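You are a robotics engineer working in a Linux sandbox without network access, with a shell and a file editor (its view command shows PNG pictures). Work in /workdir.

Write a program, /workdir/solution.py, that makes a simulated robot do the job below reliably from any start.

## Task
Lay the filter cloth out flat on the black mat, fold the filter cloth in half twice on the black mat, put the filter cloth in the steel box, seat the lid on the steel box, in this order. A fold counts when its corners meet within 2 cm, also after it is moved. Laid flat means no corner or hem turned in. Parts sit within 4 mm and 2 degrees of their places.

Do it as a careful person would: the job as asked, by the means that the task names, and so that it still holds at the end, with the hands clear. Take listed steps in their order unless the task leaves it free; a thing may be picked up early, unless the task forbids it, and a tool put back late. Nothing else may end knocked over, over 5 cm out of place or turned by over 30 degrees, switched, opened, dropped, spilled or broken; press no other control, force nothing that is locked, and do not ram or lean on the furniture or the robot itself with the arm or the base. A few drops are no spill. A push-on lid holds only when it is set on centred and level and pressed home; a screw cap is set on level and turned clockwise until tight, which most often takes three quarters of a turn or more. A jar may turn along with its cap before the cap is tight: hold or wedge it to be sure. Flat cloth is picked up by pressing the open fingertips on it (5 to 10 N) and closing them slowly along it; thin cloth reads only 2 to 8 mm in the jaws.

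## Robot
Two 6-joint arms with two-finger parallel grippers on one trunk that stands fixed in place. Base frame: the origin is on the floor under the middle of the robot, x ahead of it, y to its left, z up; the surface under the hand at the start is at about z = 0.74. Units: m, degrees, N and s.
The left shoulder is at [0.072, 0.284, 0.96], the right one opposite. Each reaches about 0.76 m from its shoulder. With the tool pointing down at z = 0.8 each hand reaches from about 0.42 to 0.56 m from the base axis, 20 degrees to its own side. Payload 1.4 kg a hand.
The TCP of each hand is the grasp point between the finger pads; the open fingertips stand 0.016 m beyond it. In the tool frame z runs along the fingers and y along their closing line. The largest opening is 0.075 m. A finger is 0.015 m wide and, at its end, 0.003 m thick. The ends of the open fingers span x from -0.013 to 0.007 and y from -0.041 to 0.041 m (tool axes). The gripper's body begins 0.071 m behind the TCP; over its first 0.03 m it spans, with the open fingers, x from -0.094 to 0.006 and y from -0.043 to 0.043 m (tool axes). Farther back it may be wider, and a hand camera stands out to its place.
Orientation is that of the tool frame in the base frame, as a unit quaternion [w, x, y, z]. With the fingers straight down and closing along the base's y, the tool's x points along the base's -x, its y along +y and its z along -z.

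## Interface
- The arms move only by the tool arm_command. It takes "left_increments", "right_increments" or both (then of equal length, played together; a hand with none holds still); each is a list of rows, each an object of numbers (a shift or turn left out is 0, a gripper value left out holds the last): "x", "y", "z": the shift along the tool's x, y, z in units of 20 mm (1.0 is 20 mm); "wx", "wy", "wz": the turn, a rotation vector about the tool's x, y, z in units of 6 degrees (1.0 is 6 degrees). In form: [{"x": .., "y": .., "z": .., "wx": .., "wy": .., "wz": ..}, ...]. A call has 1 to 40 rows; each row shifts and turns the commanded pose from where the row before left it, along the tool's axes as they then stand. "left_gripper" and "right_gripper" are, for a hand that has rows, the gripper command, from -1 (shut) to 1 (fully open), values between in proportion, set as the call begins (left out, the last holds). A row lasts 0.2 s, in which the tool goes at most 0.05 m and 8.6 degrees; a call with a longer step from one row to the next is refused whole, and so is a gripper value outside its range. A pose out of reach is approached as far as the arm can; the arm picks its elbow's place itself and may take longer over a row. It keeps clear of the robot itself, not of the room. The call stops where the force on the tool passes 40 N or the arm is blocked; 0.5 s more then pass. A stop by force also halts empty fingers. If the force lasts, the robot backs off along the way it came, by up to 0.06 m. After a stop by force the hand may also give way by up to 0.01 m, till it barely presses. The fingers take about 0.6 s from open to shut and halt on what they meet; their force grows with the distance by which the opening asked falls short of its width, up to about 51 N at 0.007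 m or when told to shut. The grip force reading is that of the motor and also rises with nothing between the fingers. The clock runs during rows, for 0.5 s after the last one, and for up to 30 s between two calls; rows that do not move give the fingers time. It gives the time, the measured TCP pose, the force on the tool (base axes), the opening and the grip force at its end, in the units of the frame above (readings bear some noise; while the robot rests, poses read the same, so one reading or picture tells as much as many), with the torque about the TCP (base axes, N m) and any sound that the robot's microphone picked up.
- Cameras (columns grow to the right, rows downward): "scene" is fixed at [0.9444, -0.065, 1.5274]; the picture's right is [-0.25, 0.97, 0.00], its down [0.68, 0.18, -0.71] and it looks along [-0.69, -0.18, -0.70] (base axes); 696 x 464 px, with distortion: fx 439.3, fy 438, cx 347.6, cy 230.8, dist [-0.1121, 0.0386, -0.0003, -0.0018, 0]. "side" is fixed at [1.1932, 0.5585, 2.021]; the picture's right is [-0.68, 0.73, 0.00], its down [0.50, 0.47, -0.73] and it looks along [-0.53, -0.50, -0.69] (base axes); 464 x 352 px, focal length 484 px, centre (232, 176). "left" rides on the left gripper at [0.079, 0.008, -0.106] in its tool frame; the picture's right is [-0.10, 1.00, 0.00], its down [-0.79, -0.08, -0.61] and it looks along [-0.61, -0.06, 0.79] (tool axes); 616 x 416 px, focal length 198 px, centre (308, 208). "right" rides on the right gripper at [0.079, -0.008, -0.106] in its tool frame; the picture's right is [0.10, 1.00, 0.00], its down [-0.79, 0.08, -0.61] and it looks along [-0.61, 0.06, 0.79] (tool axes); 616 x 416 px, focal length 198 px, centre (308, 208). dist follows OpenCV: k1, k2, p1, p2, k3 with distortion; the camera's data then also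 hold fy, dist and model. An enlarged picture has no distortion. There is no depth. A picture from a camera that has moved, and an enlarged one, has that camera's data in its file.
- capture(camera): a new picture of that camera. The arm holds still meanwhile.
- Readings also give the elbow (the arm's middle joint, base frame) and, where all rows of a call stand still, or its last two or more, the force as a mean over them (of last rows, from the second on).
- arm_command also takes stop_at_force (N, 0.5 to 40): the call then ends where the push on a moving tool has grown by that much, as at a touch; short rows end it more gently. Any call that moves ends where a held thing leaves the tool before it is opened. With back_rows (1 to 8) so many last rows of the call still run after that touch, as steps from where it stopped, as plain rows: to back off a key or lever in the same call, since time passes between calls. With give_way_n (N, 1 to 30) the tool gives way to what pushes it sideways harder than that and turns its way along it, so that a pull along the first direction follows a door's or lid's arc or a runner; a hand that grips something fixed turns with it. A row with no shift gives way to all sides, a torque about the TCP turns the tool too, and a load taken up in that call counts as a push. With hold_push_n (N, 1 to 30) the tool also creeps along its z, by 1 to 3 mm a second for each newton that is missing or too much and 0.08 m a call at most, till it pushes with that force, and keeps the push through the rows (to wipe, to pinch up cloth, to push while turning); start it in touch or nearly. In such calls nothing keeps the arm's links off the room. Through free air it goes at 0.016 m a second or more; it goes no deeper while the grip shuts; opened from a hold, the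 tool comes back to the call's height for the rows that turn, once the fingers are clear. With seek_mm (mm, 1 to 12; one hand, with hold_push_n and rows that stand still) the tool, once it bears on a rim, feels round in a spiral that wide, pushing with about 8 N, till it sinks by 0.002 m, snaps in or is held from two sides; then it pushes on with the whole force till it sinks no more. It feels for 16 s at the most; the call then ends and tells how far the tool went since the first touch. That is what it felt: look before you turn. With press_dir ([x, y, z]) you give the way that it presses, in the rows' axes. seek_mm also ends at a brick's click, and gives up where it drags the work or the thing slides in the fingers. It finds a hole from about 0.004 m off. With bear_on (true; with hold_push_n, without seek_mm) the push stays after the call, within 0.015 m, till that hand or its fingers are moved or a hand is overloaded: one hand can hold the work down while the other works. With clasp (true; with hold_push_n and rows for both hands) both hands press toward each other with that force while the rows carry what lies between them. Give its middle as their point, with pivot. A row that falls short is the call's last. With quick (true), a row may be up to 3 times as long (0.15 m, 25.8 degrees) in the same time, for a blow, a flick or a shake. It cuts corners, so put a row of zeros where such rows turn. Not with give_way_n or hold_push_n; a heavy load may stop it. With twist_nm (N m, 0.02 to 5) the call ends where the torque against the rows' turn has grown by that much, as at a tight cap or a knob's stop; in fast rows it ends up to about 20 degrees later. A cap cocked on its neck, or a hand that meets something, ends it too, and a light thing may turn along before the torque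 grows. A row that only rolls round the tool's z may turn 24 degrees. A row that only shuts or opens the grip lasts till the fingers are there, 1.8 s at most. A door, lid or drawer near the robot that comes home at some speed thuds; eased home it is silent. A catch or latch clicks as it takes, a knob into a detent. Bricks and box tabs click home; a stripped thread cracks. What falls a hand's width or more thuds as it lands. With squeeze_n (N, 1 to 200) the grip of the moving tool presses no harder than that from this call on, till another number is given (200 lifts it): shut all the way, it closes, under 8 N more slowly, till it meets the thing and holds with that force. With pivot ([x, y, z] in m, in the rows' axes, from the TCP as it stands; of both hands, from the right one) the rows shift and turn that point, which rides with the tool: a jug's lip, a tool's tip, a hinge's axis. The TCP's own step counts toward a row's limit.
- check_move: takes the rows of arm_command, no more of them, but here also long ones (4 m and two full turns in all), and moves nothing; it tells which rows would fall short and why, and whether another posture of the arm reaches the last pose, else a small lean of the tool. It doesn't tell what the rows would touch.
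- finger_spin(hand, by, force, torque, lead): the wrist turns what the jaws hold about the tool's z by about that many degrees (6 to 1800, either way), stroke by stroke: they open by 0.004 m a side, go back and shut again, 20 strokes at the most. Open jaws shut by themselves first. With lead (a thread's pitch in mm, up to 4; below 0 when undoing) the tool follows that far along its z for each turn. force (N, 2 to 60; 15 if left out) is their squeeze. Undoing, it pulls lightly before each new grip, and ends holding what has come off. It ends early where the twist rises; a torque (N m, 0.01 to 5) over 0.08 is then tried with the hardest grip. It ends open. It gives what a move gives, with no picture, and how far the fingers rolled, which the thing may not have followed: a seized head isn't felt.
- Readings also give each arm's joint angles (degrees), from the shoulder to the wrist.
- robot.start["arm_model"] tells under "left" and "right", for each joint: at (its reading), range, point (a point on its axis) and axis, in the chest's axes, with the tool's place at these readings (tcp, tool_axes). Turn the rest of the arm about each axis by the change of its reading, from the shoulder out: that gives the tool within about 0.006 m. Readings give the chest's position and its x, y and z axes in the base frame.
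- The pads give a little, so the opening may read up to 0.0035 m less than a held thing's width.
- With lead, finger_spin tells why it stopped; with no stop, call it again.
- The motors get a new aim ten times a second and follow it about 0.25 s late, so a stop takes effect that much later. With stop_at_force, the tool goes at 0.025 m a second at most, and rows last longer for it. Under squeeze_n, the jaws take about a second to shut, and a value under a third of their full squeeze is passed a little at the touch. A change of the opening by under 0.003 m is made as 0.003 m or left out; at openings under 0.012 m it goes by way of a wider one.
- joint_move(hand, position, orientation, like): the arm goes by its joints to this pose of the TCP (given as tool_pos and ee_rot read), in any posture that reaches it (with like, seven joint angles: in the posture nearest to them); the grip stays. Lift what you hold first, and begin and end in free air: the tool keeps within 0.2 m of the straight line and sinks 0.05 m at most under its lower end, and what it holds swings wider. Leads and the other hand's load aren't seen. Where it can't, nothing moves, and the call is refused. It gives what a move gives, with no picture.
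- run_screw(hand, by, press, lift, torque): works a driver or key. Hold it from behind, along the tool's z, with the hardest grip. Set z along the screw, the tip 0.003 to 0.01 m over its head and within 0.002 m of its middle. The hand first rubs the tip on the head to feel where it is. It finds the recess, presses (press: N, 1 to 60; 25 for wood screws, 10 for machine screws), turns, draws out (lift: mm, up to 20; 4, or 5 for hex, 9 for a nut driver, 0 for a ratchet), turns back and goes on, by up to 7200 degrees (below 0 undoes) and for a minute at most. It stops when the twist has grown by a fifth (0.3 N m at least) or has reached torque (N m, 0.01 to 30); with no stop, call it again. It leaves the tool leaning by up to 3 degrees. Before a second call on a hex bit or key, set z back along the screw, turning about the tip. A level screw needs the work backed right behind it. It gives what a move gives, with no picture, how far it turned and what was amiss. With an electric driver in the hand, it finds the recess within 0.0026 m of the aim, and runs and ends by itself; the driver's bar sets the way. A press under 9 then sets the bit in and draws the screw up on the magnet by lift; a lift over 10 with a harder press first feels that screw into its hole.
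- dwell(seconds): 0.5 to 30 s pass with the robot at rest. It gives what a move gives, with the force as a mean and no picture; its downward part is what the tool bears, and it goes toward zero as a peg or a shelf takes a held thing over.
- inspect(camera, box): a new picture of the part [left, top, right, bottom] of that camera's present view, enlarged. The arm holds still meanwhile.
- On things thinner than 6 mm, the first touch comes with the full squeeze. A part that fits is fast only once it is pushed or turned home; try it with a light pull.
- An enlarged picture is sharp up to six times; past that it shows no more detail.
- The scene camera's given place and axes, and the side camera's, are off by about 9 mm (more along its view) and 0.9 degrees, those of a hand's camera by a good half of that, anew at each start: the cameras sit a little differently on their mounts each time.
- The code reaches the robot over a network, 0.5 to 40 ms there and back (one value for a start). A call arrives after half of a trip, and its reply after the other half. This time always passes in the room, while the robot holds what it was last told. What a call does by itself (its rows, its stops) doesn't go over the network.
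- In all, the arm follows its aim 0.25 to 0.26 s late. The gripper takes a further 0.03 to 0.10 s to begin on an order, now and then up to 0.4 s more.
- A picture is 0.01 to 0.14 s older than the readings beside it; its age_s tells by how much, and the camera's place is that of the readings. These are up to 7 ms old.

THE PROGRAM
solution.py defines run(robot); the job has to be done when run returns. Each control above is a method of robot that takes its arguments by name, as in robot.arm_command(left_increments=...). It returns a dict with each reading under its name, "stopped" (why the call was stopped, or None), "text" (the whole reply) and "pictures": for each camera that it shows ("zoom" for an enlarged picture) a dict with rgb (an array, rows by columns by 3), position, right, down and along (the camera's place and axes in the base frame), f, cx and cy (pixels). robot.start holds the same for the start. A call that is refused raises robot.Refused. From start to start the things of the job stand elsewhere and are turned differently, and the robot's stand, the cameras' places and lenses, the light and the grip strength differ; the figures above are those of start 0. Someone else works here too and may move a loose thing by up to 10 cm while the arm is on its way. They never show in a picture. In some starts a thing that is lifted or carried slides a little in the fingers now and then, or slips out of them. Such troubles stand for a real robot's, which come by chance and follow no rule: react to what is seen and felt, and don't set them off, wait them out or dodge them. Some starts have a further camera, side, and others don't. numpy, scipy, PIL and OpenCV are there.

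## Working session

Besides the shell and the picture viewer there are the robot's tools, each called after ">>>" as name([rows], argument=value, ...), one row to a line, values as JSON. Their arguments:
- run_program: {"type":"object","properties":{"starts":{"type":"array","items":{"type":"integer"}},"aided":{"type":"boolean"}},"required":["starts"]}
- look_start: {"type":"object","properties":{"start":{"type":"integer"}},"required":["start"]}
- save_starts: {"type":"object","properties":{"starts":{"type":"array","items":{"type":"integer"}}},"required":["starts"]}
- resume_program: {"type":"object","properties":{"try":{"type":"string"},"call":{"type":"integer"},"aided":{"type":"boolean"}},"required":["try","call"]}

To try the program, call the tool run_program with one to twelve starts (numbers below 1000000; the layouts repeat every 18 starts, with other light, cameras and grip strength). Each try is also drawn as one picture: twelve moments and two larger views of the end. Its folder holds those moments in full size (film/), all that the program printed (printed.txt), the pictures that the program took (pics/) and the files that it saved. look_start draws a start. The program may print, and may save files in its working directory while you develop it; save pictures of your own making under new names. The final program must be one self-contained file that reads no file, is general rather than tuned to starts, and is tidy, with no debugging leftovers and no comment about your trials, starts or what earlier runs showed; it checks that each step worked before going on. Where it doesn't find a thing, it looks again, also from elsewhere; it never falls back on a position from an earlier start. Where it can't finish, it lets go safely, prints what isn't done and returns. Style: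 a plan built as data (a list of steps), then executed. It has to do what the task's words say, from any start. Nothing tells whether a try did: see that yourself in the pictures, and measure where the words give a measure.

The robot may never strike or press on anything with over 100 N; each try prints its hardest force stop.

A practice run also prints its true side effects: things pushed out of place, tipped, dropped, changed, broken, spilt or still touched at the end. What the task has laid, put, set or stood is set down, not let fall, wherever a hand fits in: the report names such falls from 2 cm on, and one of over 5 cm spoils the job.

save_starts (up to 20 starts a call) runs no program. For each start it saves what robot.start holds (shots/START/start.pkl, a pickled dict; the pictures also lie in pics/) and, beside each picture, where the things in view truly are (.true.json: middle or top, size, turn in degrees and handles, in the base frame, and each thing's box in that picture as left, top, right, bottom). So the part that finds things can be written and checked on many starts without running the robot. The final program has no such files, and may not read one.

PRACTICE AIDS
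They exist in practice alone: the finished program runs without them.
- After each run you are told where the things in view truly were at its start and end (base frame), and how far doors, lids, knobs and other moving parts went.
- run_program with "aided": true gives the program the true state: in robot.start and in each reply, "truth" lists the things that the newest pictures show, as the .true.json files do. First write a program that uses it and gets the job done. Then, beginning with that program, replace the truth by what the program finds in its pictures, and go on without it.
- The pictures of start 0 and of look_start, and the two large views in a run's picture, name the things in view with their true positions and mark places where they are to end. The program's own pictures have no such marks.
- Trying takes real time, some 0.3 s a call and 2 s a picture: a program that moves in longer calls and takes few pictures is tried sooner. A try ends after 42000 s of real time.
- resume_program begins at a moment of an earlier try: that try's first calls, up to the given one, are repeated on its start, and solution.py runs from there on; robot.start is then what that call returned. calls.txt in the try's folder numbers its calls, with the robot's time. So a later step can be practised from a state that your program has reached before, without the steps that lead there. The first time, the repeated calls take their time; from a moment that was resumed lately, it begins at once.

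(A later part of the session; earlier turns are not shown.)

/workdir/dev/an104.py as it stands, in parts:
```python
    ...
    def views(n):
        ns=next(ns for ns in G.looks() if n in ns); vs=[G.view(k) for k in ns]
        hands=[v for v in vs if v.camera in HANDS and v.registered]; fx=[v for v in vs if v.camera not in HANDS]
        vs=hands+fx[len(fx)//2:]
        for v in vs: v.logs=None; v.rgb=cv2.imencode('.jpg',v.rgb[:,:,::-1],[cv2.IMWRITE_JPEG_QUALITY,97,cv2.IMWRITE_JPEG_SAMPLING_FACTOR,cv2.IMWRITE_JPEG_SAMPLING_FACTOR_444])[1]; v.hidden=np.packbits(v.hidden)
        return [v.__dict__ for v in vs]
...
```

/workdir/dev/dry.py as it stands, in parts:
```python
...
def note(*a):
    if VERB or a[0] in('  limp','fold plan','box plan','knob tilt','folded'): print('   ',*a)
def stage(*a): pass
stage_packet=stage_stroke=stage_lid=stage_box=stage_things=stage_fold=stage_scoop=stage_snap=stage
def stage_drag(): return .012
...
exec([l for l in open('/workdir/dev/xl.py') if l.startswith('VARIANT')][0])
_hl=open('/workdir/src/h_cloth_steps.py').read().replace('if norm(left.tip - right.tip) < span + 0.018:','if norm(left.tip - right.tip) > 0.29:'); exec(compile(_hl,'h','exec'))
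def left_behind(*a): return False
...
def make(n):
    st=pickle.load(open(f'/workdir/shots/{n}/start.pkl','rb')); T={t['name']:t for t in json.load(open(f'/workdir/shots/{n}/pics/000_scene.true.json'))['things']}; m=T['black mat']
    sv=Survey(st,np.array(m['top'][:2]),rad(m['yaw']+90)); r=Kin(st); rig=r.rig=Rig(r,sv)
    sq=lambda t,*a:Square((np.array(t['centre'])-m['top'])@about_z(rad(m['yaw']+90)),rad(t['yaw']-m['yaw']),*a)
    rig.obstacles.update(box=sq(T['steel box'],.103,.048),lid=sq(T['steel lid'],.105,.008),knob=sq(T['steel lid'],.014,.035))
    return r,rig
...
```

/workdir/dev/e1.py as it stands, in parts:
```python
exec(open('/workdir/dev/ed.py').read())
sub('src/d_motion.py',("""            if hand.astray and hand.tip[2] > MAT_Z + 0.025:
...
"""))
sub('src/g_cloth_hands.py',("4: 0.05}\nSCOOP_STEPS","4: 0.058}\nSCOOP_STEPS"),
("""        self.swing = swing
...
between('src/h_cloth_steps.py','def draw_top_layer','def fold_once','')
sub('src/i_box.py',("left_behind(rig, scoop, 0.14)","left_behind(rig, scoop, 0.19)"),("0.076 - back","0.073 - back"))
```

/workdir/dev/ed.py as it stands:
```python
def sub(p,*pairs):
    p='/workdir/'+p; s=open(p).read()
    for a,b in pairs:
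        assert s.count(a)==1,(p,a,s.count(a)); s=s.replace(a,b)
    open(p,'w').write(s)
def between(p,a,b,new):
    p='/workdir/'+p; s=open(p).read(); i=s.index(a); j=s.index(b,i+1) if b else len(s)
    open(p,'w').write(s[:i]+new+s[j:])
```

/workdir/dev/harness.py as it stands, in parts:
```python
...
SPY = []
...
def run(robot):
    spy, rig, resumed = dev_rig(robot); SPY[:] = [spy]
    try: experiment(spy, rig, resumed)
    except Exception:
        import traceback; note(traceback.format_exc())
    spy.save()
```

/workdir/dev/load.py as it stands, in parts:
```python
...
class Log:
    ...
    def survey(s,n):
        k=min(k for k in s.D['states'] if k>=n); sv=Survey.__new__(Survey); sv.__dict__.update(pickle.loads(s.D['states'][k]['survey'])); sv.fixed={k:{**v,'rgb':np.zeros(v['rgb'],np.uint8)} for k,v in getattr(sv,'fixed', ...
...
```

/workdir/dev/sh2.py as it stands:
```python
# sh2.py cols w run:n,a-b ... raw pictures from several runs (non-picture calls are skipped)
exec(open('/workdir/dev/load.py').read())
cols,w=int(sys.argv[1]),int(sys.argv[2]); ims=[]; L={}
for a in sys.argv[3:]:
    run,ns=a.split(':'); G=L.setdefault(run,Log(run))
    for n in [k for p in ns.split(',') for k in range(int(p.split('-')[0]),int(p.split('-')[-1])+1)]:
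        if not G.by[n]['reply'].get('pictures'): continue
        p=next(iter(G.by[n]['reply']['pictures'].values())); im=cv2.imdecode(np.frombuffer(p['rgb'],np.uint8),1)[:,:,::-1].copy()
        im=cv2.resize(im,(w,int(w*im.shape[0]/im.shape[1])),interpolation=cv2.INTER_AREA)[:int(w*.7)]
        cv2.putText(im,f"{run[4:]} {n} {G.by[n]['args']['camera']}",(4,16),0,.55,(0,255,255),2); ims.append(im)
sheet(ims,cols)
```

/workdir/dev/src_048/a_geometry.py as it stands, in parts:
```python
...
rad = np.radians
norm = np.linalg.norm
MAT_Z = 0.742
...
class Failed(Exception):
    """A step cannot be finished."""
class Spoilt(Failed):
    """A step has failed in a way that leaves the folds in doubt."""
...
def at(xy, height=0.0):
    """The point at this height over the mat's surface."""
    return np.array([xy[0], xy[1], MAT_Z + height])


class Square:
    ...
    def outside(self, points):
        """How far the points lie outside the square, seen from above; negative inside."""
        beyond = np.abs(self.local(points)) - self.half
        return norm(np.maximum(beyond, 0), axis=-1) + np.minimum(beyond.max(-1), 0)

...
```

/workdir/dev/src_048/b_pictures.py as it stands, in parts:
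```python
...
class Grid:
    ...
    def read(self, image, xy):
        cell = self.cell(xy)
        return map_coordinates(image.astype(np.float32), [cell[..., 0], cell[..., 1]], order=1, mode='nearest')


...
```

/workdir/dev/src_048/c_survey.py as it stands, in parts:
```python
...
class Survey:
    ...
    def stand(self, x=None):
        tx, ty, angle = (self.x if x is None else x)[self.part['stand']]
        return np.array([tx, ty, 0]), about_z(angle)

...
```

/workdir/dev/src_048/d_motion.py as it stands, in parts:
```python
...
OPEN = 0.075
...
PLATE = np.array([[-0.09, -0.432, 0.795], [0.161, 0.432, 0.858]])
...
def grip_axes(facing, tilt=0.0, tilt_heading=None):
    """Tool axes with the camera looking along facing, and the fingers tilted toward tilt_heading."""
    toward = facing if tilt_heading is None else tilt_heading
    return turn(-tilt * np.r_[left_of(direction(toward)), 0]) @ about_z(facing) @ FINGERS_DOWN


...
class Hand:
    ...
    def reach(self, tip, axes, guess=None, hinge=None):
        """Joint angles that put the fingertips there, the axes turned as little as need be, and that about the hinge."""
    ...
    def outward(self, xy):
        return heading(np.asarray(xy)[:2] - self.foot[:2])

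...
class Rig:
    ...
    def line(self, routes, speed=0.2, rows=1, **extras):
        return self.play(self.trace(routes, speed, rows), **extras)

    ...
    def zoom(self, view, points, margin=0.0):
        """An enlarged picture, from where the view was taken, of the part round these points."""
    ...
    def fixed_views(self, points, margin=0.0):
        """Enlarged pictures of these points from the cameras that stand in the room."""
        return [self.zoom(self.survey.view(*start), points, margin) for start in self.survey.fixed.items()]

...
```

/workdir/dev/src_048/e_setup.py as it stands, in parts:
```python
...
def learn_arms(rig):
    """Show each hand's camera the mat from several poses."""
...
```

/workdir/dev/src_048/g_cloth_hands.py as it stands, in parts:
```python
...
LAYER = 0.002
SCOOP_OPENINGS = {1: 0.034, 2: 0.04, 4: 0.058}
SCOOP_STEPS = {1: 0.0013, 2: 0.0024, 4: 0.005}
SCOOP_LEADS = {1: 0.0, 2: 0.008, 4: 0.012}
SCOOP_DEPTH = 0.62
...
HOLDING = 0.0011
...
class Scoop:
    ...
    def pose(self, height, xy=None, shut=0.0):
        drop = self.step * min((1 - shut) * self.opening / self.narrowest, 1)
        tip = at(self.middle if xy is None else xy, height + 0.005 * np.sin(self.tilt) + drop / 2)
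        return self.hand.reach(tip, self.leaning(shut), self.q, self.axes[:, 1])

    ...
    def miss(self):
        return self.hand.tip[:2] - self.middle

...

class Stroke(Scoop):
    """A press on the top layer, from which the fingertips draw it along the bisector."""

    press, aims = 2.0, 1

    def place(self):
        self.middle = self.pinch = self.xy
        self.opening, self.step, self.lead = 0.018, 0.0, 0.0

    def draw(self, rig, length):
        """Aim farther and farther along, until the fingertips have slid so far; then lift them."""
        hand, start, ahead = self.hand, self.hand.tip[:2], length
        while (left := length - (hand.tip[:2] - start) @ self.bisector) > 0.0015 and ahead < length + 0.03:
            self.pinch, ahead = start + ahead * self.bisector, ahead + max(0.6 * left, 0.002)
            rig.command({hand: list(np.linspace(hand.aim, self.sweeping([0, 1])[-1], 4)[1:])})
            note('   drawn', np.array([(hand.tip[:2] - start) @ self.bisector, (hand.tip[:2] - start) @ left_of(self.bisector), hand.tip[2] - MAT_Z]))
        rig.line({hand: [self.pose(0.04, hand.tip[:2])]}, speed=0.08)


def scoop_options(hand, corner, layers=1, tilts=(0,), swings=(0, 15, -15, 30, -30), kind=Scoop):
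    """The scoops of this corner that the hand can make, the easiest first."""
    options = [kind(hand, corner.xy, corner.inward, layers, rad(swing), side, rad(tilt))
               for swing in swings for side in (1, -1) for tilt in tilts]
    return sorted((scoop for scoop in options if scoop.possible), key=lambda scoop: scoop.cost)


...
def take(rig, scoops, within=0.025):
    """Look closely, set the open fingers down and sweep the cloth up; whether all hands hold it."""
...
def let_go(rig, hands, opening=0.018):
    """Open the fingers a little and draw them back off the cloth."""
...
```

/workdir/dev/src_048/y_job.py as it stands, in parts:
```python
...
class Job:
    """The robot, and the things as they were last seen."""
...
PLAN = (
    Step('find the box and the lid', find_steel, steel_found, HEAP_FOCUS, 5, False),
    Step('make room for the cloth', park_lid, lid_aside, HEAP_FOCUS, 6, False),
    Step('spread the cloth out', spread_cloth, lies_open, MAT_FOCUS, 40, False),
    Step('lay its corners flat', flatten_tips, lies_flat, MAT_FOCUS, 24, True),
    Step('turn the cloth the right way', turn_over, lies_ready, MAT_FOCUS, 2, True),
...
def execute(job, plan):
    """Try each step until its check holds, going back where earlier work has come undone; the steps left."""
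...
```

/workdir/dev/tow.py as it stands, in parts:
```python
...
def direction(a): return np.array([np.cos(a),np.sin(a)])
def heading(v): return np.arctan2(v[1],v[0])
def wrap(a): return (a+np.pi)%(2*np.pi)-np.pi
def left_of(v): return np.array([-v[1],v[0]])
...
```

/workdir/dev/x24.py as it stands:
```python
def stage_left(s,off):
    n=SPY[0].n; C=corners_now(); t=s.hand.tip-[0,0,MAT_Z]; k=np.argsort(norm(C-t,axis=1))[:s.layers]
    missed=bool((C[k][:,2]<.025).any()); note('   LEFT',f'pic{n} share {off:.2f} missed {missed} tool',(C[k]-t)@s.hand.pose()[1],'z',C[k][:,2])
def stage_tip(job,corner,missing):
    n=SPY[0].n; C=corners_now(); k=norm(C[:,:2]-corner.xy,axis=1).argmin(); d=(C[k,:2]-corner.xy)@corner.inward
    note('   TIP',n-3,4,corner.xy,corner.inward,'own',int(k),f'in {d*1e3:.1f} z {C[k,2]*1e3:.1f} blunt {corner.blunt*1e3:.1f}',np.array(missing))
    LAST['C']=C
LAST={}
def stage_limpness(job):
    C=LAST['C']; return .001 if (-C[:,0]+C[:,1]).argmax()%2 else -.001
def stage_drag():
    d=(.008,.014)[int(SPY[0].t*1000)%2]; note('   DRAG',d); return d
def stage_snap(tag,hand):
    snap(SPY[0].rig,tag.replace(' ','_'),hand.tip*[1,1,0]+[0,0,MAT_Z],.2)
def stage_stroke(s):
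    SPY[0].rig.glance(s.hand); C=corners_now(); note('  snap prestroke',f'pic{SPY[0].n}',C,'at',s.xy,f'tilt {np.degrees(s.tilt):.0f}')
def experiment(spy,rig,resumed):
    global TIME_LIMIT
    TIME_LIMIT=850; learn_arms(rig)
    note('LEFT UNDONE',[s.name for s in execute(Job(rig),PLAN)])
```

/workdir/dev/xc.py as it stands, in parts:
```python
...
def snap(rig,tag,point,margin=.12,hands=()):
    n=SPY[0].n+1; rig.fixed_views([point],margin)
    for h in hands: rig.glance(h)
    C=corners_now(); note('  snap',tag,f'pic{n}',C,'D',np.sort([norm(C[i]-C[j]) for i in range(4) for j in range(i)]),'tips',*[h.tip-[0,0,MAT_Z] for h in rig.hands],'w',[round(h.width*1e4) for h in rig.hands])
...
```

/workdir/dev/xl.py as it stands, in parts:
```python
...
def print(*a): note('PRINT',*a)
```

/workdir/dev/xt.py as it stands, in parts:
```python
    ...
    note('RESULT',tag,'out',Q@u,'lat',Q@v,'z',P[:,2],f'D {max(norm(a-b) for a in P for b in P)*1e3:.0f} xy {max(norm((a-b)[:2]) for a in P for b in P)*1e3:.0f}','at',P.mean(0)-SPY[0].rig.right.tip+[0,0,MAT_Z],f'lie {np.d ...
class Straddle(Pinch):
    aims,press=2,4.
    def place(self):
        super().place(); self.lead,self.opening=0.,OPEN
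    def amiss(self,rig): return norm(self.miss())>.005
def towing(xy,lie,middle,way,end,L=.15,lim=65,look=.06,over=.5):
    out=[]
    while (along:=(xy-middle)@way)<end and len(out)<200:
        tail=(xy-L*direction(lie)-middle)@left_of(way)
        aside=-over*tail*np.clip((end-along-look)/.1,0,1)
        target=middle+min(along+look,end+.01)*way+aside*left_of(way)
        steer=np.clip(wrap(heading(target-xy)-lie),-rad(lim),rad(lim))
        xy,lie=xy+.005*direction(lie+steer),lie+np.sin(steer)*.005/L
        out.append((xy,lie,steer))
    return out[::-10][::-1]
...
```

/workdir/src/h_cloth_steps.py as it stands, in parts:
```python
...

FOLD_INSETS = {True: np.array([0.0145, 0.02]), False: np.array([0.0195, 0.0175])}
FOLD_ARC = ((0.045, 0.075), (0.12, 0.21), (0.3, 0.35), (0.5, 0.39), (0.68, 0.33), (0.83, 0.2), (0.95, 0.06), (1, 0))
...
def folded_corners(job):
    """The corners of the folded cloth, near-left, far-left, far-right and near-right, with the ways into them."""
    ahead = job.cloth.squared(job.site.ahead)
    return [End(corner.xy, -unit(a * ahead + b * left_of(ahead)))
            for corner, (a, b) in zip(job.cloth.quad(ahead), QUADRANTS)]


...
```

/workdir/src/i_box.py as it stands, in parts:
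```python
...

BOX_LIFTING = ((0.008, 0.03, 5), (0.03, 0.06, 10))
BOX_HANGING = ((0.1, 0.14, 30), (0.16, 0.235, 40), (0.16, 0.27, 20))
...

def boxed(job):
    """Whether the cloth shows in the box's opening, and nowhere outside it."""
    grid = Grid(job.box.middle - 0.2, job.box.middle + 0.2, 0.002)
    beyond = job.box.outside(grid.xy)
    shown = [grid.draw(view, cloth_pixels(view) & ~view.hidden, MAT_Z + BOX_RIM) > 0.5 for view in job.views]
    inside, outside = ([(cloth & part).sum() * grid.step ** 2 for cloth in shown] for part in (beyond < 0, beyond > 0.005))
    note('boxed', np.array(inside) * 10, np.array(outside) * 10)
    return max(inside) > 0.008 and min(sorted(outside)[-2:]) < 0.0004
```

```bash
cd /workdir && cat > dev/e200.py <<'E'
exec(open('/workdir/dev/ed.py').read())
sub('src/g_cloth_hands.py',
('SCOOP_OPENINGS = {1: 0.034, 2: 0.04, 4: 0.058}\nSCOOP_STEPS = {1: 0.0013, 2: 0.0024, 4: 0.005}\nSCOOP_LEADS = {1: 0.0, 2: 0.008, 4: 0.012}',
 'SCOOP_OPENINGS = {1: 0.034, 2: 0.04}\nSCOOP_STEPS = {1: 0.0013, 2: 0.0024}\nSCOOP_LEADS = {1: 0.0, 2: 0.008}'),
('class Stroke(Scoop):','''class Straddle(Pinch):
    """A grasp in which the fingers stand on the mat, either side of a corner, and gather all its layers."""

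    press, aims, inset = 4.0, 2, 0.02

    def place(self):
        super().place()
        self.opening = OPEN

    def amiss(self, rig):
        return norm(self.miss()) > 0.005


class Stroke(Scoop):'''))
sub('src/h_cloth_steps.py',('{True: np.array([0.0145, 0.02]), False: np.array([0.0195, 0.0175])}','{True: np.array([0.009, 0.0165]), False: np.array([0.015, 0.0175])}'))
between('src/i_box.py','BOX_LIFTING','def boxed','''TOW_LENGTH = 0.15
TOW_STEER = rad(60)
TOW_END = 0.09


def towing(xy, lie, box, way):
    """The stops of a towed corner that bring the cloth round, like a trailer, and in along this diagonal of the box."""
    stops, across = [], left_of(way)
    while (along := (xy - box.middle) @ way) < TOW_END and len(stops) < 240:
        off, tail = abs((xy - box.middle) @ across), (xy - TOW_LENGTH * direction(lie) - box.middle) @ across
        ahead = min(along + 0.06, TOW_END + 0.01 if off < 0.05 else -0.1 - off / 2)
        target = box.middle + ahead * way - 0.4 * tail * np.clip((TOW_END - 0.06 - along) / 0.1, 0, 1) * across
        steer = np.clip(wrap(heading(target - xy) - lie), -TOW_STEER, TOW_STEER)
        xy, lie = xy + 0.005 * direction(lie + steer), lie + np.sin(steer) * 0.005 / TOW_LENGTH
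        height = np.interp(along, [-0.1, 0, TOW_END], [0.075, 0.05, 0.012]) - np.interp(box.outside(xy), [0.05, 0.13], [0, 0.04])
        stops.append((at(xy, height), lie + 0.3 * steer))
    return stops[::-10][::-1]


def box_cloth(job):
    """Take the folded cloth by its closed corner, and tow it over the mat and the rim into the box."""
    rig, box, hand = job.rig, job.box, job.rig.right
    corner = folded_corners(job)[2 if job.hem_side > 0 else 1]
    options = scoop_options(hand, corner, 1, (0,), (0,), Straddle)
    grip = next((grip for grip in options if direction(grip.facing) @ corner.inward < 0), None)
    if not grip or not take(rig, [grip], 0.02):
        raise Failed('the folded cloth cannot be taken')
    way = heading(-job.site.ahead - job.site.left)
    route = [hand.q]
    for tip, facing in towing(grip.pinch, grip.facing, box, direction(way + wrap(box.yaw + np.pi / 4 - way, np.pi / 2))):
        roll = np.clip(wrap(facing - hand.outward(tip)), -rad(108), rad(108))
        route.append(hand.reach(tip, grip_axes(hand.outward(tip) + roll), route[-1]))
        note('  stop', tip - [0, 0, MAT_Z], f'facing {np.degrees(facing):.0f} roll {np.degrees(route[-1][5]):.0f} tilt {np.degrees(np.arccos(-hand.pose(route[-1])[1][2,2])):.0f} short {norm(hand.pose(route[-1])[0]-tip)*1e3:.0f}')
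    for part in (slice(1, -6), slice(-6, -2), slice(-2, None)):
        if not rig.line({hand: route[part]}, speed=0.12) or hand.width < HOLDING:
            raise Spoilt('the cloth was lost on the way')
        stage_tow(part.stop, grip)
    let_go(rig, [hand], 0.022)


''')
E
python3 dev/e200.py && sed -i 's/^stage_packet=/stage_tow=stage_packet=/' dev/dry.py && sed -n '70,100p' dev/dry.py | cut -c1-260; python3 dev/dry.py 1 2 5 9 -v 2>&1 | grep -E "^[0-9]|stop|box|FAILED|Error" | cut -c1-150 | awk '/stop/{n++; if(n%2) next} {print}'
```

```text
        free_hands(job); job.look(focus); r.report(tag)
    job.look(MAT_FOCUS); r.report('start')
    if not lid_aside(job):
        r.least=.031; go(park_lid,None,'park'); job.lid=parking_place(job); job.look(MAT_FOCUS); r.least=.008; print('  aside',lid_aside(job))
    if '-s' in sys.argv:
      go(spread_cloth,poly([(-.07,.26),(-.2,.37),(-.08,.45),(.02,.36)]),'trail')
      job.misses=3; go(spread_cloth,poly(job.box.middle+np.array([(-.07,.07),(-.07,-.07),(.07,-.07),(.07,.07)])),'anywhere')
      for tag,o in (('tri',poly([(-.13,.28),(-.13,-.15),(.09,.07)])),('sq',rect(site,-h,h,-h,h))): go(spread_cloth,o,tag)
    if '-m' in sys.argv:
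      for a,b in ((-1,1),(1,1),(1,-1),(-1,-1)):
        r.least=.0022; job.shovelled=False; P=[site.xy(h*x,h*y) for x,y in ((-1,1),(1,1),(1,-1),(-1,-1))]; k=((-1,1),(1,1),(1,-1),(-1,-1)).index((a,b)); P=P[k:]+P[:k]
        go(lambda job:straighten_tip(job,job.cloth.quad(site.ahead)[k]),poly([P[0]+.02*unit(P[1]-P[0])]+P[1:]+[P[0]+.02*unit(P[3]-P[0])]),f'mend{k}'); r.least=.008
    job.limpness=1 if '-L' in sys.argv else -1 if '-R' in sys.argv else 0
    go(fold_once,rect(site,-h,h,-h,h),'fold1'); c=folding_place(job)-[CLOTH_SIDE/2,0]
    go(fold_again,poly(c+np.array([(0,-.081),(.324,-.081),(.324,.081),(0,.081)])),'fold2')
    go(box_cloth,poly(c+np.array([(0,-.081),(.16,-.081),(.16,.081),(0,.081)])),'box',STEEL_FOCUS)
    if '-l' in sys.argv:
      r.least=.031; go(seat_lid,None,'lid',STEEL_FOCUS); job.lid=Square(job.box.middle,job.box.yaw,LID_HALF,LID_ON_BOX); job.look(STEEL_FOCUS); print('  seated',seated(job)); r.report('check'); go(seat_lid,None,'relid',STEEL_FOCUS)
    print('  cpu',round(time.time()-t0))
1 [0.034 0.03 ]
      stop [ 0.043 -0.047  0.035] facing -54 roll -72 tilt 0 short 0
      stop [ 0.073 -0.141  0.05 ] facing -69 roll -75 tilt 0 short 0
      stop [ 0.032 -0.23   0.075] facing -101 roll -95 tilt 0 short 0
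      stop [-0.044 -0.294  0.065] facing -122 roll -101 tilt 0 short 0
      stop [-0.126 -0.352  0.034] facing -132 roll -96 tilt 0 short 0
  box t=139 {}
2 [-0.046  0.03 ]
      stop [-0.05  -0.036  0.035] facing -49 roll -69 tilt 0 short 0
      stop [-0.001 -0.122  0.054] facing -57 roll -66 tilt 0 short 0
      stop [ 0.017 -0.219  0.075] facing -78 roll -74 tilt 0 short 0
      stop [-0.039 -0.3    0.065] facing -109 roll -94 tilt 0 short 0
      stop [-0.123 -0.354  0.034] facing -127 roll -101 tilt 0 short 0
  box t=138 {}
5 [-0.016  0.02 ]
      stop [-0.017 -0.079  0.035] facing -52 roll -73 tilt 0 short 0
      stop [ 0.021 -0.171  0.075] facing -65 roll -73 tilt 0 short 0
      stop [-0.004 -0.265  0.075] facing -96 roll -92 tilt 0 short 0
      stop [-0.081 -0.328  0.053] facing -121 roll -101 tilt 0 short 0
      stop [-0.164 -0.383  0.013] facing -132 roll -108 tilt 10 short 0
  box t=138 {}
9 [-0.046  0.025]
  fold2 t=105 {'box': (11, 'let_go/fold_again [21, 18] [ 34.  28. 150. -37.  37. 100.]')}
      stop [-0.012  0.033  0.035] facing 2 roll -35 tilt 20 short 0
      stop [ 0.046 -0.048  0.035] facing -28 roll -56 tilt 19 short 0
      stop [ 0.074 -0.143  0.05 ] facing -55 roll -72 tilt 14 short 0
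      stop [ 0.037 -0.233  0.075] facing -91 roll -97 tilt 0 short 0
      stop [-0.04  -0.297  0.065] facing -116 roll -102 tilt 0 short 0
      stop [-0.123 -0.352  0.035] facing -130 roll -101 tilt 0 short 0
  box t=142 {}
```

```bash
cd /workdir && python3 dev/dry.py 0 -s -m -l 2>&1 | cut -c1-250; python3 - <<'E'
import sys; sys.argv=['x']
exec(open('/workdir/dev/dry.py').read().split("if __name__")[0])
r,rig=make(0); print('feet',rig.left.foot,rig.right.foot); print({k:(v.middle,np.degrees(v.yaw)) for k,v in rig.obstacles.items()}); sh,sw=rig.survey.stand(); print('plate',[(np.array([x,y,.8])@sw.T+sh).round(3) for x in PLATE[:,0] for y in PLATE[:,1]])
E
ls runs | grep -E 'start(0|18|36|54|72|90|108|126|144|162|180)$' | tr '\n' ' '
```

```text
0 [-0.034  0.03 ]
  start t=3 {}
    knob tilt 0
  park t=24 {}
  aside True
  trail t=56 {}
  anywhere t=88 {'crowdr': (-20, 'trail_out/spread_cloth 10 [ -4.  59. 106.  77. -15. -63.]')}
  tri t=129 {'crowdr': (-40, 'grip/let_go 8 [ -6.  56. 124.  63.  11.  85.]')}
  sq t=170 {'crowdr': (-39, 'grip/let_go 8 [ -1.  55. 124.  62. -16. -79.]')}
  mend0 t=200 {}
  mend1 t=233 {}
  mend2 t=261 {}
  FAILED the tip cannot be taken
  mend3 t=262 {}
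  FAILED the line is out of reach
  fold1 t=263 {}
    fold plan inf [-0.181  0.127] [-0.181 -0.   ]
  FAILED the corners are out of reach
  fold2 t=264 {}
  box t=296 {}
    knob tilt 0
  lid t=328 {'crowdr': (-10, 'nudge/seat_lid 31 [-91.  50.  96.  80.  -3.  18.]'), 'box': (3, 'nudge/seat_lid [21, 15] [-91.  50.  96.  80.  -3.  18.]')}
  seated True
  check t=333 {}
    knob tilt 0
  relid t=362 {}
  cpu 18
feet [-0.65   0.275  0.96 ] [-0.226 -0.149  0.96 ]
{'box': (array([-0.1  , -0.317]), np.float64(0.0)), 'lid': (array([ 0.161, -0.249]), np.float64(13.000000000000005)), 'knob': (array([ 0.161, -0.249]), np.float64(13.000000000000005))}
plate [array([-0.238, -0.349,  0.8  ]), array([-0.849,  0.262,  0.8  ]), array([-0.061, -0.171,  0.8  ]), array([-0.672,  0.44 ,  0.8  ])]
011_start0 017_start0 
```

View /workdir/start0/pics/000_side.png

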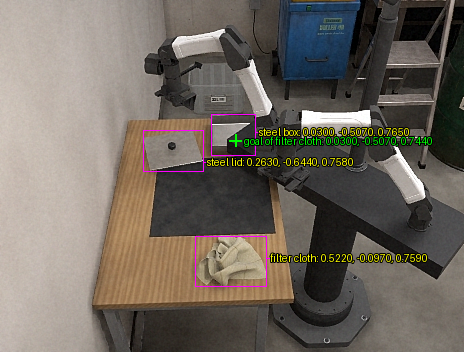

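```bash
cd /workdir && python3 - <<'E'
s=open('dev/x24.py').read()
s=s[:s.index('def experiment')]+'''def stage_tow(part,grip):
    if part: snap(SPY[0].rig,f'tow{part}',at(grip.hand.tip[:2]+.11*grip.hand.pose()[1][:2,0],.03),.16)
plain_boxed=boxed; SEEN=[0]
def trial_boxed(job):
    ok=plain_boxed(job)
    if ok and not SEEN[0]:
        SEEN[0]=1; job.rig.zoom(job.views[1],[at(job.box.middle)],.11); job.rig.fixed_views([at(job.box.middle)],.11)
    return ok
def experiment(spy,rig,resumed):
    global TIME_LIMIT
    TIME_LIMIT=720; learn_arms(rig)
    note('LEFT UNDONE',[s.name for s in execute(Job(rig),[s._replace(check=trial_boxed) if s.check is plain_boxed else s for s in PLAN])])
'''
open('dev/x35.py','w').write(s)
E
python3 dev/build.py dev/x35.py && cp -r src dev/src_053
```

```text
(no output)
```

>>> run_program(starts=[199,200,201,202,203,204,205,206,207,208,209,210], aided=true)

```text
start 199: the program ran to its end; ended at 572 s after 594 calls; force stops 0; side effects: none; picture: runs/053_start199/film.png
truly, at the start (base frame, m): filter cloth middle [0.336, 0.196, 0.759], its own corners [[0.384, 0.274, 0.742], [0.355, 0.116, 0.743], [0.354, 0.059, 0.743], [0.232, 0.208, 0.741]], 28% lying open; black mat top [0.43, -0.07, 0.742], turned -90.0 degrees; cloth box top [0.33, -0.387, 0.744], turned -90.0 degrees; steel lid middle [0.659, -0.388, 0.757], turned -176.0 degrees; steel box middle [0.33, -0.387, 0.765], turned -90.0 degrees
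truly, at the end (base frame, m): filter cloth middle [0.354, -0.388, 0.749], its own corners [[0.419, -0.329, 0.773], [0.431, -0.315, 0.753], [0.429, -0.317, 0.765], [0.418, -0.324, 0.77]], 25% lying open; black mat top [0.43, -0.07, 0.742], turned -90.0 degrees; steel lid middle [0.334, -0.388, 0.801], turned 180.0 degrees; steel box middle [0.332, -0.387, 0.765], turned -90.0 degrees
solution.py:2123: RuntimeWarning: invalid value encountered in arccos
  note('  stop', tip - [0, 0, MAT_Z], f'facing {np.degrees(facing):.0f} roll {np.degrees(route[-1][5]):.0f} tilt {np.degrees(np.arccos(-hand.pose(route[-1])[1][2,2])):.0f} short {norm(hand.pose(route[-1])[0]-tip)*1e3:.0f}')

start 200: the program ran to its end; ended at 761 s after 726 calls; force stops 0; side effects: none; picture: runs/053_start200/film.png
truly, at the start (base frame, m): filter cloth middle [0.433, 0.255, 0.755], its own corners [[0.466, 0.332, 0.743], [0.505, 0.214, 0.741], [0.466, 0.142, 0.741], [0.308, 0.277, 0.741]], 27% lying open; black mat top [0.53, -0.07, 0.742], turned -90.0 degrees; cloth box top [0.43, -0.387, 0.744], turned -90.0 degrees; steel lid middle [0.683, -0.403, 0.757], turned -106.0 degrees; steel box middle [0.43, -0.387, 0.765], turned -90.0 degrees
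truly, at the end (base frame, m): filter cloth middle [0.433, -0.371, 0.749], its own corners [[0.482, -0.306, 0.777], [0.491, -0.291, 0.766], [0.489, -0.291, 0.77], [0.482, -0.303, 0.777]], 25% lying open; black mat top [0.53, -0.07, 0.742], turned -90.0 degrees; cloth box top [0.436, -0.39, 0.744], turned -90.0 degrees; steel lid middle [0.437, -0.392, 0.801], turned -90.0 degrees; steel box middle [0.436, -0.39, 0.765], turned -90.0 degrees
solution.py:2123: RuntimeWarning: invalid value encountered in arccos
  note('  stop', tip - [0, 0, MAT_Z], f'facing {np.degrees(facing):.0f} roll {np.degrees(route[-1][5]):.0f} tilt {np.degrees(np.arccos(-hand.pose(route[-1])[1][2,2])):.0f} short {norm(hand.pose(route[-1])[0]-tip)*1e3:.0f}')

start 201: the program ran to its end; ended at 429 s after 376 calls; force stops 0; side effects: none; picture: runs/053_start201/film.png
truly, at the start (base frame, m): filter cloth middle [0.426, 0.22, 0.758], its own corners [[0.47, 0.3, 0.743], [0.491, 0.154, 0.742], [0.448, 0.093, 0.743], [0.374, 0.223, 0.744]], 27% lying open; black mat top [0.53, -0.07, 0.742], turned -90.0 degrees; cloth box top [0.43, -0.387, 0.744], turned -90.0 degrees; steel lid middle [0.705, -0.352, 0.758], turned -28.0 degrees; steel box middle [0.43, -0.387, 0.765], turned -90.0 degrees
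truly, at the end (base frame, m): filter cloth middle [0.438, -0.371, 0.75], its own corners [[0.505, -0.291, 0.75], [0.508, -0.291, 0.746], [0.507, -0.292, 0.757], [0.501, -0.299, 0.755]], 25% lying open; black mat top [0.53, -0.07, 0.742], turned -90.0 degrees; cloth box top [0.432, -0.388, 0.744], turned -90.0 degrees; steel lid middle [0.434, -0.39, 0.801], turned 0.0 degrees; steel box middle [0.432, -0.388, 0.765], turned -90.0 degrees

start 202: the program ran to its end; ended at 480 s after 424 calls; force stops 0; side effects: none; picture: runs/053_start202/film.png
truly, at the start (base frame, m): filter cloth middle [0.426, 0.224, 0.759], its own corners [[0.469, 0.3, 0.742], [0.477, 0.153, 0.749], [0.457, 0.109, 0.743], [0.357, 0.251, 0.741]], 27% lying open; black mat top [0.53, -0.07, 0.742], turned -90.0 degrees; cloth box top [0.43, -0.387, 0.744], turned -90.0 degrees; steel lid middle [0.706, -0.343, 0.758], turned 3.0 degrees; steel box middle [0.43, -0.387, 0.765], turned -90.0 degrees
truly, at the end (base frame, m): filter cloth middle [0.426, -0.373, 0.749], its own corners [[0.49, -0.289, 0.761], [0.506, -0.289, 0.748], [0.479, -0.29, 0.759], [0.488, -0.294, 0.757]], 26% lying open; black mat top [0.53, -0.07, 0.742], turned -90.0 degrees; cloth box top [0.431, -0.388, 0.744], turned -90.0 degrees; steel lid middle [0.433, -0.389, 0.801], turned 0.0 degrees; steel box middle [0.431, -0.388, 0.765], turned -90.0 degrees

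start 203: the program ran to its end; ended at 364 s after 332 calls; force stops 0; side effects: none; picture: runs/053_start203/film.png
truly, at the start (base frame, m): filter cloth middle [0.428, 0.245, 0.755], its own corners [[0.451, 0.319, 0.742], [0.494, 0.209, 0.741], [0.464, 0.128, 0.743], [0.287, 0.281, 0.741]], 29% lying open; black mat top [0.48, -0.02, 0.742], turned -90.0 degrees; cloth box top [0.38, -0.337, 0.744], turned -90.0 degrees; steel lid middle [0.647, -0.348, 0.757], turned 171.0 degrees; steel box middle [0.38, -0.337, 0.765], turned -90.0 degrees
truly, at the end (base frame, m): filter cloth middle [0.369, -0.321, 0.75], its own corners [[0.432, -0.239, 0.755], [0.434, -0.25, 0.761], [0.429, -0.24, 0.76], [0.438, -0.238, 0.754]], 25% lying open; black mat top [0.48, -0.02, 0.742], turned -90.0 degrees; cloth box top [0.38, -0.337, 0.744], turned -90.0 degrees; steel lid middle [0.381, -0.339, 0.801], turned 180.0 degrees; steel box middle [0.38, -0.337, 0.765], turned -90.0 degrees

start 204: the program ran to its end; ended at 768 s after 668 calls; force stops 0; side effects: none; picture: runs/053_start204/film.png
truly, at the start (base frame, m): filter cloth middle [0.353, 0.289, 0.758], its own corners [[0.412, 0.364, 0.743], [0.411, 0.233, 0.743], [0.376, 0.162, 0.743], [0.263, 0.355, 0.741]], 29% lying open; black mat top [0.43, 0.03, 0.742], turned -90.0 degrees; cloth box top [0.33, -0.287, 0.744], turned -90.0 degrees; steel lid middle [0.618, -0.231, 0.758], turned -104.0 degrees; steel box middle [0.33, -0.287, 0.765], turned -90.0 degrees
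truly, at the end (base frame, m): filter cloth middle [0.476, 0.052, 0.745], its own corners [[0.637, -0.026, 0.743], [0.639, -0.012, 0.746], [0.317, -0.022, 0.754], [0.314, -0.019, 0.755]], 50% lying open; black mat top [0.43, 0.03, 0.742], turned -90.0 degrees; cloth box top [0.33, -0.287, 0.744], turned -90.0 degrees; steel lid middle [0.609, -0.312, 0.757], turned -89.0 degrees; steel box middle [0.33, -0.287, 0.765], turned -90.0 degrees

start 205: the program ran to its end; ended at 351 s after 327 calls; force stops 0; side effects: none; picture: runs/053_start205/film.png
truly, at the start (base frame, m): filter cloth middle [0.343, 0.367, 0.756], its own corners [[0.364, 0.458, 0.742], [0.421, 0.341, 0.741], [0.404, 0.249, 0.741], [0.205, 0.378, 0.741]], 30% lying open; black mat top [0.43, 0.03, 0.742], turned -90.0 degrees; cloth box top [0.33, -0.287, 0.744], turned -90.0 degrees; steel lid middle [0.623, -0.29, 0.757], turned -103.0 degrees; steel box middle [0.33, -0.287, 0.765], turned -90.0 degrees
truly, at the end (base frame, m): filter cloth middle [0.327, -0.272, 0.748], its own corners [[0.384, -0.191, 0.761], [0.397, -0.191, 0.763], [0.396, -0.19, 0.761], [0.395, -0.189, 0.745]], 25% lying open; black mat top [0.43, 0.03, 0.742], turned -90.0 degrees; cloth box top [0.339, -0.288, 0.744], turned -90.0 degrees; steel lid middle [0.34, -0.29, 0.801], turned -90.0 degrees; steel box middle [0.339, -0.288, 0.765], turned -90.0 degrees
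solution.py:2123: RuntimeWarning: invalid value encountered in arccos
  note('  stop', tip - [0, 0, MAT_Z], f'facing {np.degrees(facing):.0f} roll {np.degrees(route[-1][5]):.0f} tilt {np.degrees(np.arccos(-hand.pose(route[-1])[1][2,2])):.0f} short {norm(hand.pose(route[-1])[0]-tip)*1e3:.0f}')

start 206: the program ran to its end; ended at 556 s after 507 calls; force stops 0; side effects: none; picture: runs/053_start206/film.png
truly, at the start (base frame, m): filter cloth middle [0.433, 0.312, 0.757], its own corners [[0.473, 0.395, 0.742], [0.509, 0.26, 0.744], [0.479, 0.2, 0.743], [0.339, 0.329, 0.741]], 28% lying open; black mat top [0.48, 0.03, 0.742], turned -90.0 degrees; cloth box top [0.38, -0.287, 0.744], turned -90.0 degrees; steel lid middle [0.678, -0.251, 0.758], turned -132.0 degrees; steel box middle [0.38, -0.287, 0.765], turned -90.0 degrees
truly, at the end (base frame, m): filter cloth middle [0.369, -0.275, 0.748], its own corners [[0.438, -0.196, 0.765], [0.436, -0.195, 0.764], [0.425, -0.198, 0.769], [0.437, -0.195, 0.769]], 25% lying open; black mat top [0.48, 0.03, 0.742], turned -90.0 degrees; cloth box top [0.378, -0.295, 0.744], turned -89.0 degrees; steel lid middle [0.379, -0.294, 0.801], turned -89.0 degrees; steel box middle [0.378, -0.295, 0.765], turned -89.0 degrees

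start 207: the program ran to its end; ended at 584 s after 561 calls; force stops 2, the hardest at 54 N; side effects: none; picture: runs/053_start207/film.png
truly, at the start (base frame, m): filter cloth middle [0.445, 0.262, 0.756], its own corners [[0.444, 0.374, 0.742], [0.499, 0.254, 0.782], [0.543, 0.158, 0.743], [0.38, 0.189, 0.743]], 33% lying open; black mat top [0.53, 0.03, 0.742], turned -90.0 degrees; cloth box top [0.43, -0.287, 0.744], turned -90.0 degrees; steel lid middle [0.73, -0.211, 0.758], turned -68.0 degrees; steel box middle [0.43, -0.287, 0.765], turned -90.0 degrees
truly, at the end (base frame, m): filter cloth middle [0.416, -0.268, 0.75], its own corners [[0.481, -0.194, 0.771], [0.489, -0.189, 0.766], [0.466, -0.195, 0.772], [0.471, -0.202, 0.767]], 25% lying open; black mat top [0.53, 0.03, 0.742], turned -90.0 degrees; cloth box top [0.433, -0.288, 0.744], turned -90.0 degrees; steel lid middle [0.434, -0.289, 0.801], turned -90.0 degrees; steel box middle [0.433, -0.288, 0.765], turned -90.0 degrees

start 208: the program ran to its end; ended at 747 s after 623 calls; force stops 0; side effects: none; picture: runs/053_start208/film.png
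truly, at the start (base frame, m): filter cloth middle [0.313, 0.327, 0.757], its own corners [[0.341, 0.419, 0.743], [0.387, 0.277, 0.741], [0.375, 0.209, 0.743], [0.198, 0.303, 0.741]], 27% lying open; black mat top [0.43, 0.03, 0.742], turned -90.0 degrees; cloth box top [0.33, -0.287, 0.744], turned -90.0 degrees; steel lid middle [0.639, -0.255, 0.758], turned 104.0 degrees; steel box middle [0.33, -0.287, 0.765], turned -90.0 degrees
truly, at the end (base frame, m): filter cloth middle [0.484, -0.087, 0.756], its own corners [[0.501, -0.001, 0.749], [0.504, 0.0, 0.743], [0.51, 0.008, 0.752], [0.508, 0.002, 0.743]], 18% lying open; black mat top [0.43, 0.03, 0.742], turned -90.0 degrees; cloth box top [0.33, -0.289, 0.744], turned -89.0 degrees; steel lid middle [0.639, -0.255, 0.758], turned 104.0 degrees; steel box middle [0.33, -0.289, 0.765], turned -89.0 degrees

start 209: the program ran to its end; ended at 500 s after 471 calls; force stops 0; side effects: none; picture: runs/053_start209/film.png
truly, at the start (base frame, m): filter cloth middle [0.369, 0.231, 0.762], its own corners [[0.409, 0.295, 0.741], [0.392, 0.155, 0.743], [0.39, 0.112, 0.743], [0.322, 0.284, 0.741]], 23% lying open; black mat top [0.43, -0.02, 0.742], turned -90.0 degrees; cloth box top [0.33, -0.337, 0.744], turned -90.0 degrees; steel lid middle [0.581, -0.254, 0.758], turned -78.0 degrees; steel box middle [0.33, -0.337, 0.765], turned -90.0 degrees
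truly, at the end (base frame, m): filter cloth middle [0.349, -0.325, 0.749], its own corners [[0.42, -0.243, 0.757], [0.417, -0.245, 0.745], [0.417, -0.247, 0.747], [0.407, -0.25, 0.763]], 26% lying open; black mat top [0.43, -0.02, 0.742], turned -90.0 degrees; cloth box top [0.331, -0.339, 0.744], turned -90.0 degrees; steel lid middle [0.33, -0.338, 0.801], turned -90.0 degrees; steel box middle [0.331, -0.339, 0.765], turned -90.0 degrees
solution.py:2123: RuntimeWarning: invalid value encountered in arccos
  note('  stop', tip - [0, 0, MAT_Z], f'facing {np.degrees(facing):.0f} roll {np.degrees(route[-1][5]):.0f} tilt {np.degrees(np.arccos(-hand.pose(route[-1])[1][2,2])):.0f} short {norm(hand.pose(route[-1])[0]-tip)*1e3:.0f}')

start 210: the program ran to its end; ended at 663 s after 540 calls; force stops 0; side effects: none; picture: runs/053_start210/film.png
truly, at the start (base frame, m): filter cloth middle [0.421, 0.213, 0.758], its own corners [[0.411, 0.322, 0.744], [0.511, 0.198, 0.753], [0.506, 0.154, 0.751], [0.361, 0.16, 0.743]], 28% lying open; black mat top [0.48, -0.02, 0.742], turned -90.0 degrees; cloth box top [0.38, -0.337, 0.744], turned -90.0 degrees; steel lid middle [0.667, -0.355, 0.757], turned -13.0 degrees; steel box middle [0.38, -0.337, 0.765], turned -90.0 degrees
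truly, at the end (base frame, m): filter cloth middle [0.38, -0.32, 0.749], its own corners [[0.456, -0.238, 0.749], [0.446, -0.239, 0.754], [0.438, -0.24, 0.759], [0.461, -0.238, 0.745]], 26% lying open; black mat top [0.48, -0.02, 0.742], turned -90.0 degrees; cloth box top [0.383, -0.337, 0.744], turned -90.0 degrees; steel lid middle [0.385, -0.338, 0.801], turned 0.0 degrees; steel box middle [0.383, -0.337, 0.765], turned -90.0 degrees
```

```bash
cd /workdir; python3 dev/an120.py 053 -v -b
```

```text
053_start199 hem+1 W F1 [13 -6] [-4 -2] F2 x[-6 0 4 2] y[1 3 -1 -4] z[1 9 17 22] 10/23 BOX x[-7 -4 4 8] y[9 4 -6 -6] z[14 26 29 33] 21/28
053_start200 hem+1 W F1 [-15 12] [-12 -6] F2 x[9 -2 -4 -2] y[-6 7 -1 0] z[1 3 17 21] 17/24 BOX x[-7 -7 5 8] y[5 3 -4 -4] z[25 28 36 36] 17/21
053_start201 hem+1 W F1 [-1 -5] [-10 -3] F2 x[0 2 0 -4] y[4 2 -2 -4] z[2 3 9 12] 9/13 BOX x[-2 -2 6 -2] y[3 -1 -4 1] z[4 8 13 15] 11/14
053_start202 hem-1 W F1 [-3 4] [-2 0] F2 x[-4 0 1 2] y[-3 2 -1 1] z[3 3 14 15] 7/14 BOX x[-15 1 3 12] y[1 2 -4 1] z[6 19 15 17] 27/29
053_start203 hem-1 W F1 [-13 8] [-6 -8] F2 x[7 0 -5 -3] y[-8 4 0 4] z[1 1 13 6] 15/19 BOX x[-5 1 -1 5] y[4 2 -8 2] z[12 13 19 18] 12/14
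053_start204 hem-1 W F1 [1 0] [-2 -6]
053_start204 hem-1 W F1 [3 3] [2 -14]
053_start205 hem-1 W F1 [-1 4] [-4 -1] F2 x[1 2 -7 4] y[0 4 2 -6] z[1 7 9 15] 14/16 BOX x[-2 -2 -4 8] y[1 0 -1 -1] z[6 20 22 20] 12/18
053_start206 hem-1 W F1 [-1 -4] [-2 0] F2 x[0 0 -4 4] y[-2 -5 8 0] z[1 3 1 10] 14/14 BOX x[-2 -5 -3 9] y[0 0 0 -2] z[22 24 28 27] 14/14
053_start207 hem-1 W F1 [-9 5] [0 1] F2 x[4 -2 -1 0] y[-8 5 -2 5] z[1 8 16 16] 14/20 BOX x[-12 -4 6 10] y[6 2 -8 0] z[24 29 26 30] 24/25
053_start208 hem-1 W F1 [3 2] [-11 -13] F2 x[2 5 -3 -4] y[-5 0 1 4] z[1 8 1 12] 11/15 BOX x[2 5 -2 -4] y[-2 -3 0 6] z[1 7 1 10] 13/13
053_start209 hem+1 W F1 [1 2] [2 -9] F2 x[1 7 -7 -2] y[-2 2 -6 6] z[1 2 10 8] 17/18 BOX x[-1 1 4 -3] y[2 2 -9 4] z[3 5 21 15] 15/22
053_start210 hem-1 W F1 [3 9] [-13 -9] F2 x[-7 -3 3 8] y[-10 2 8 -1] z[1 1 6 9] 21/21 BOX x[-11 -6 4 12] y[1 1 0 -1] z[3 7 12 17] 23/27
11 F2 mean x [ 0.7  0.9 -2.   0.4] y [-3.4  2.4  0.6  0.4] z [ 1.3  4.4 10.3 13.3]
   sd x [4.7 3.  3.6 3.5] y [4.1 3.  4.1 3.7] z [0.6 2.9 5.5 4.9]
   flap mean [-1.5  1.   9. ] sd [5.8 4.5 4.2]
   NT-NB mean [0.2 5.8 3.1] sd [5.3 5.5 3.1]
   FT-FB mean [-2.4  0.2 -3. ] sd [4.2 6.3 4.8]
   xy [13.6 16.6 17. ] 0.91 D [18.5 21.2 22.7] 0.64
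   unbiased xy [13.1 16.  17. ] 0.91 D [17.4 21.1 22.7] 0.73
   ideal flap xy [12.6 13.6 14.3] 1.0 D [13.9 18.2 21. ] 0.82
11 tow change x [-6.4 -3.   4.   5.4] y [ 6.2 -1.3 -4.5 -0.5] sd [5.8 2.3 3.6 4. ] [4.7 2.7 2.5 3.2]
```

```bash
cd /workdir && for r in runs/053_*; do echo "$r $(grep -o '#### [a-z]* [a-z]* [a-z]* [a-z]* *[a-z]* *[a-z]*' $r/notes.txt | sed 's/#### //; s/spread the.*/S/; s/lay its.*/m/; s/turn the.*/T/; s/fold the cloth in half again.*/2/; s/fold the.*/1/; s/put the.*/B/; s/seat.*/L/; s/make room.*/P/; s/find.*/f/' | tr -d '\n') | $(grep -v '^\[' $r/printed.txt | grep -v Warn | grep -v note | head -5 | cut -c1-90 | tr '\n' ';')"; done
```

```text
runs/053_start199 fSSmmmm12BLLLL | 
runs/053_start200 fSSSSSTSSmmmmmm12BL | 
runs/053_start201 fSSSSSm12BL | 
runs/053_start202 fSSSSSm12BLL | 
runs/053_start203 fSSSm12BL | 
runs/053_start204 fPSSSm1222SSSSSSm1 | 
runs/053_start205 fSSSm12BL | 
runs/053_start206 fSSSSSSSSSST12BL | 
runs/053_start207 fSSSSmTmmSm12BL | 
runs/053_start208 fSSSSSSSSSSSSSmmm12B | 
runs/053_start209 fPSSSSm12BLL | 
runs/053_start210 fSSSSSSSSSSS12BL | 
```

```bash
cd /workdir && cat > dev/an129.py <<'E'
# pictures of the boxed cloth: the scene zoom after boxing
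import sys,re,glob,subprocess,pickle
args=[]
for r in sorted(glob.glob(f'/workdir/runs/{sys.argv[1]}*')):
    L=open(r+'/notes.txt').read().split('\n'); k=[i for i,l in enumerate(L) if '#### put' in l]
    if not k: continue
    n=next((int(l[1:].split()[0]) for l in L[k[-1]:] if '== area' in l),None)
    if n: args.append(f"{r.split('/')[-1]}:{','.join(str(n+int(d)) for d in sys.argv[2].split(','))}")
subprocess.run(['python3','/workdir/dev/sh2.py',sys.argv[3],sys.argv[4]]+args)
E
python3 dev/an129.py 053 2,3 6 320; awk '/#### put/{f=1} f' runs/053_start208/notes.txt | grep -v "stop \[" | cut -c1-220 | head -20
```

```text
[602 710s] #### put the cloth in the box 1
[607 720s]  miss [4, 2]
[607 720s] press r [  8. 108.] in -45 face 45 tilt 22 z1 off 4,2 F9 step 0.0 |
[610 728s]   swept w39 lag -1 z1.8
[612 729s]    held Straddle r sw0 op75 st0.0 ld0 sl0.85 | w39 z8 pinch 1 tool [[186, -2, -67]]
[613 736s] !! stopped in row 29 (right hand): the arm was blocked; the commanded pose is now the measured one
[613 736s] PRINT put the cloth in the box: the cloth was lost on the way
[623 746s] == area 0.0150 open 0.180 top 0.795 [[71, -31, 7], [74, -30, 1], [80, -22, 10], [78, -28, 1]] D [4, 7, 10, 11, 13, 13]
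[623 746s] boxed [0, 0, 0, 0] [0, 82, 71, 38]
[623 746s] LEFT UNDONE ['spread the cloth out', 'lay its corners flat', 'turn the cloth the right way', 'fold the cloth in half', 'fold the cloth in half again', 'put the cloth in the box', 'seat the lid on the box']Traceback (most recent call last):
  File "/workdir/dev/sh2.py", line 7, in <module>
    if not G.by[n]['reply'].get('pictures'): continue
           ~~~~^^^
KeyError: 625
```

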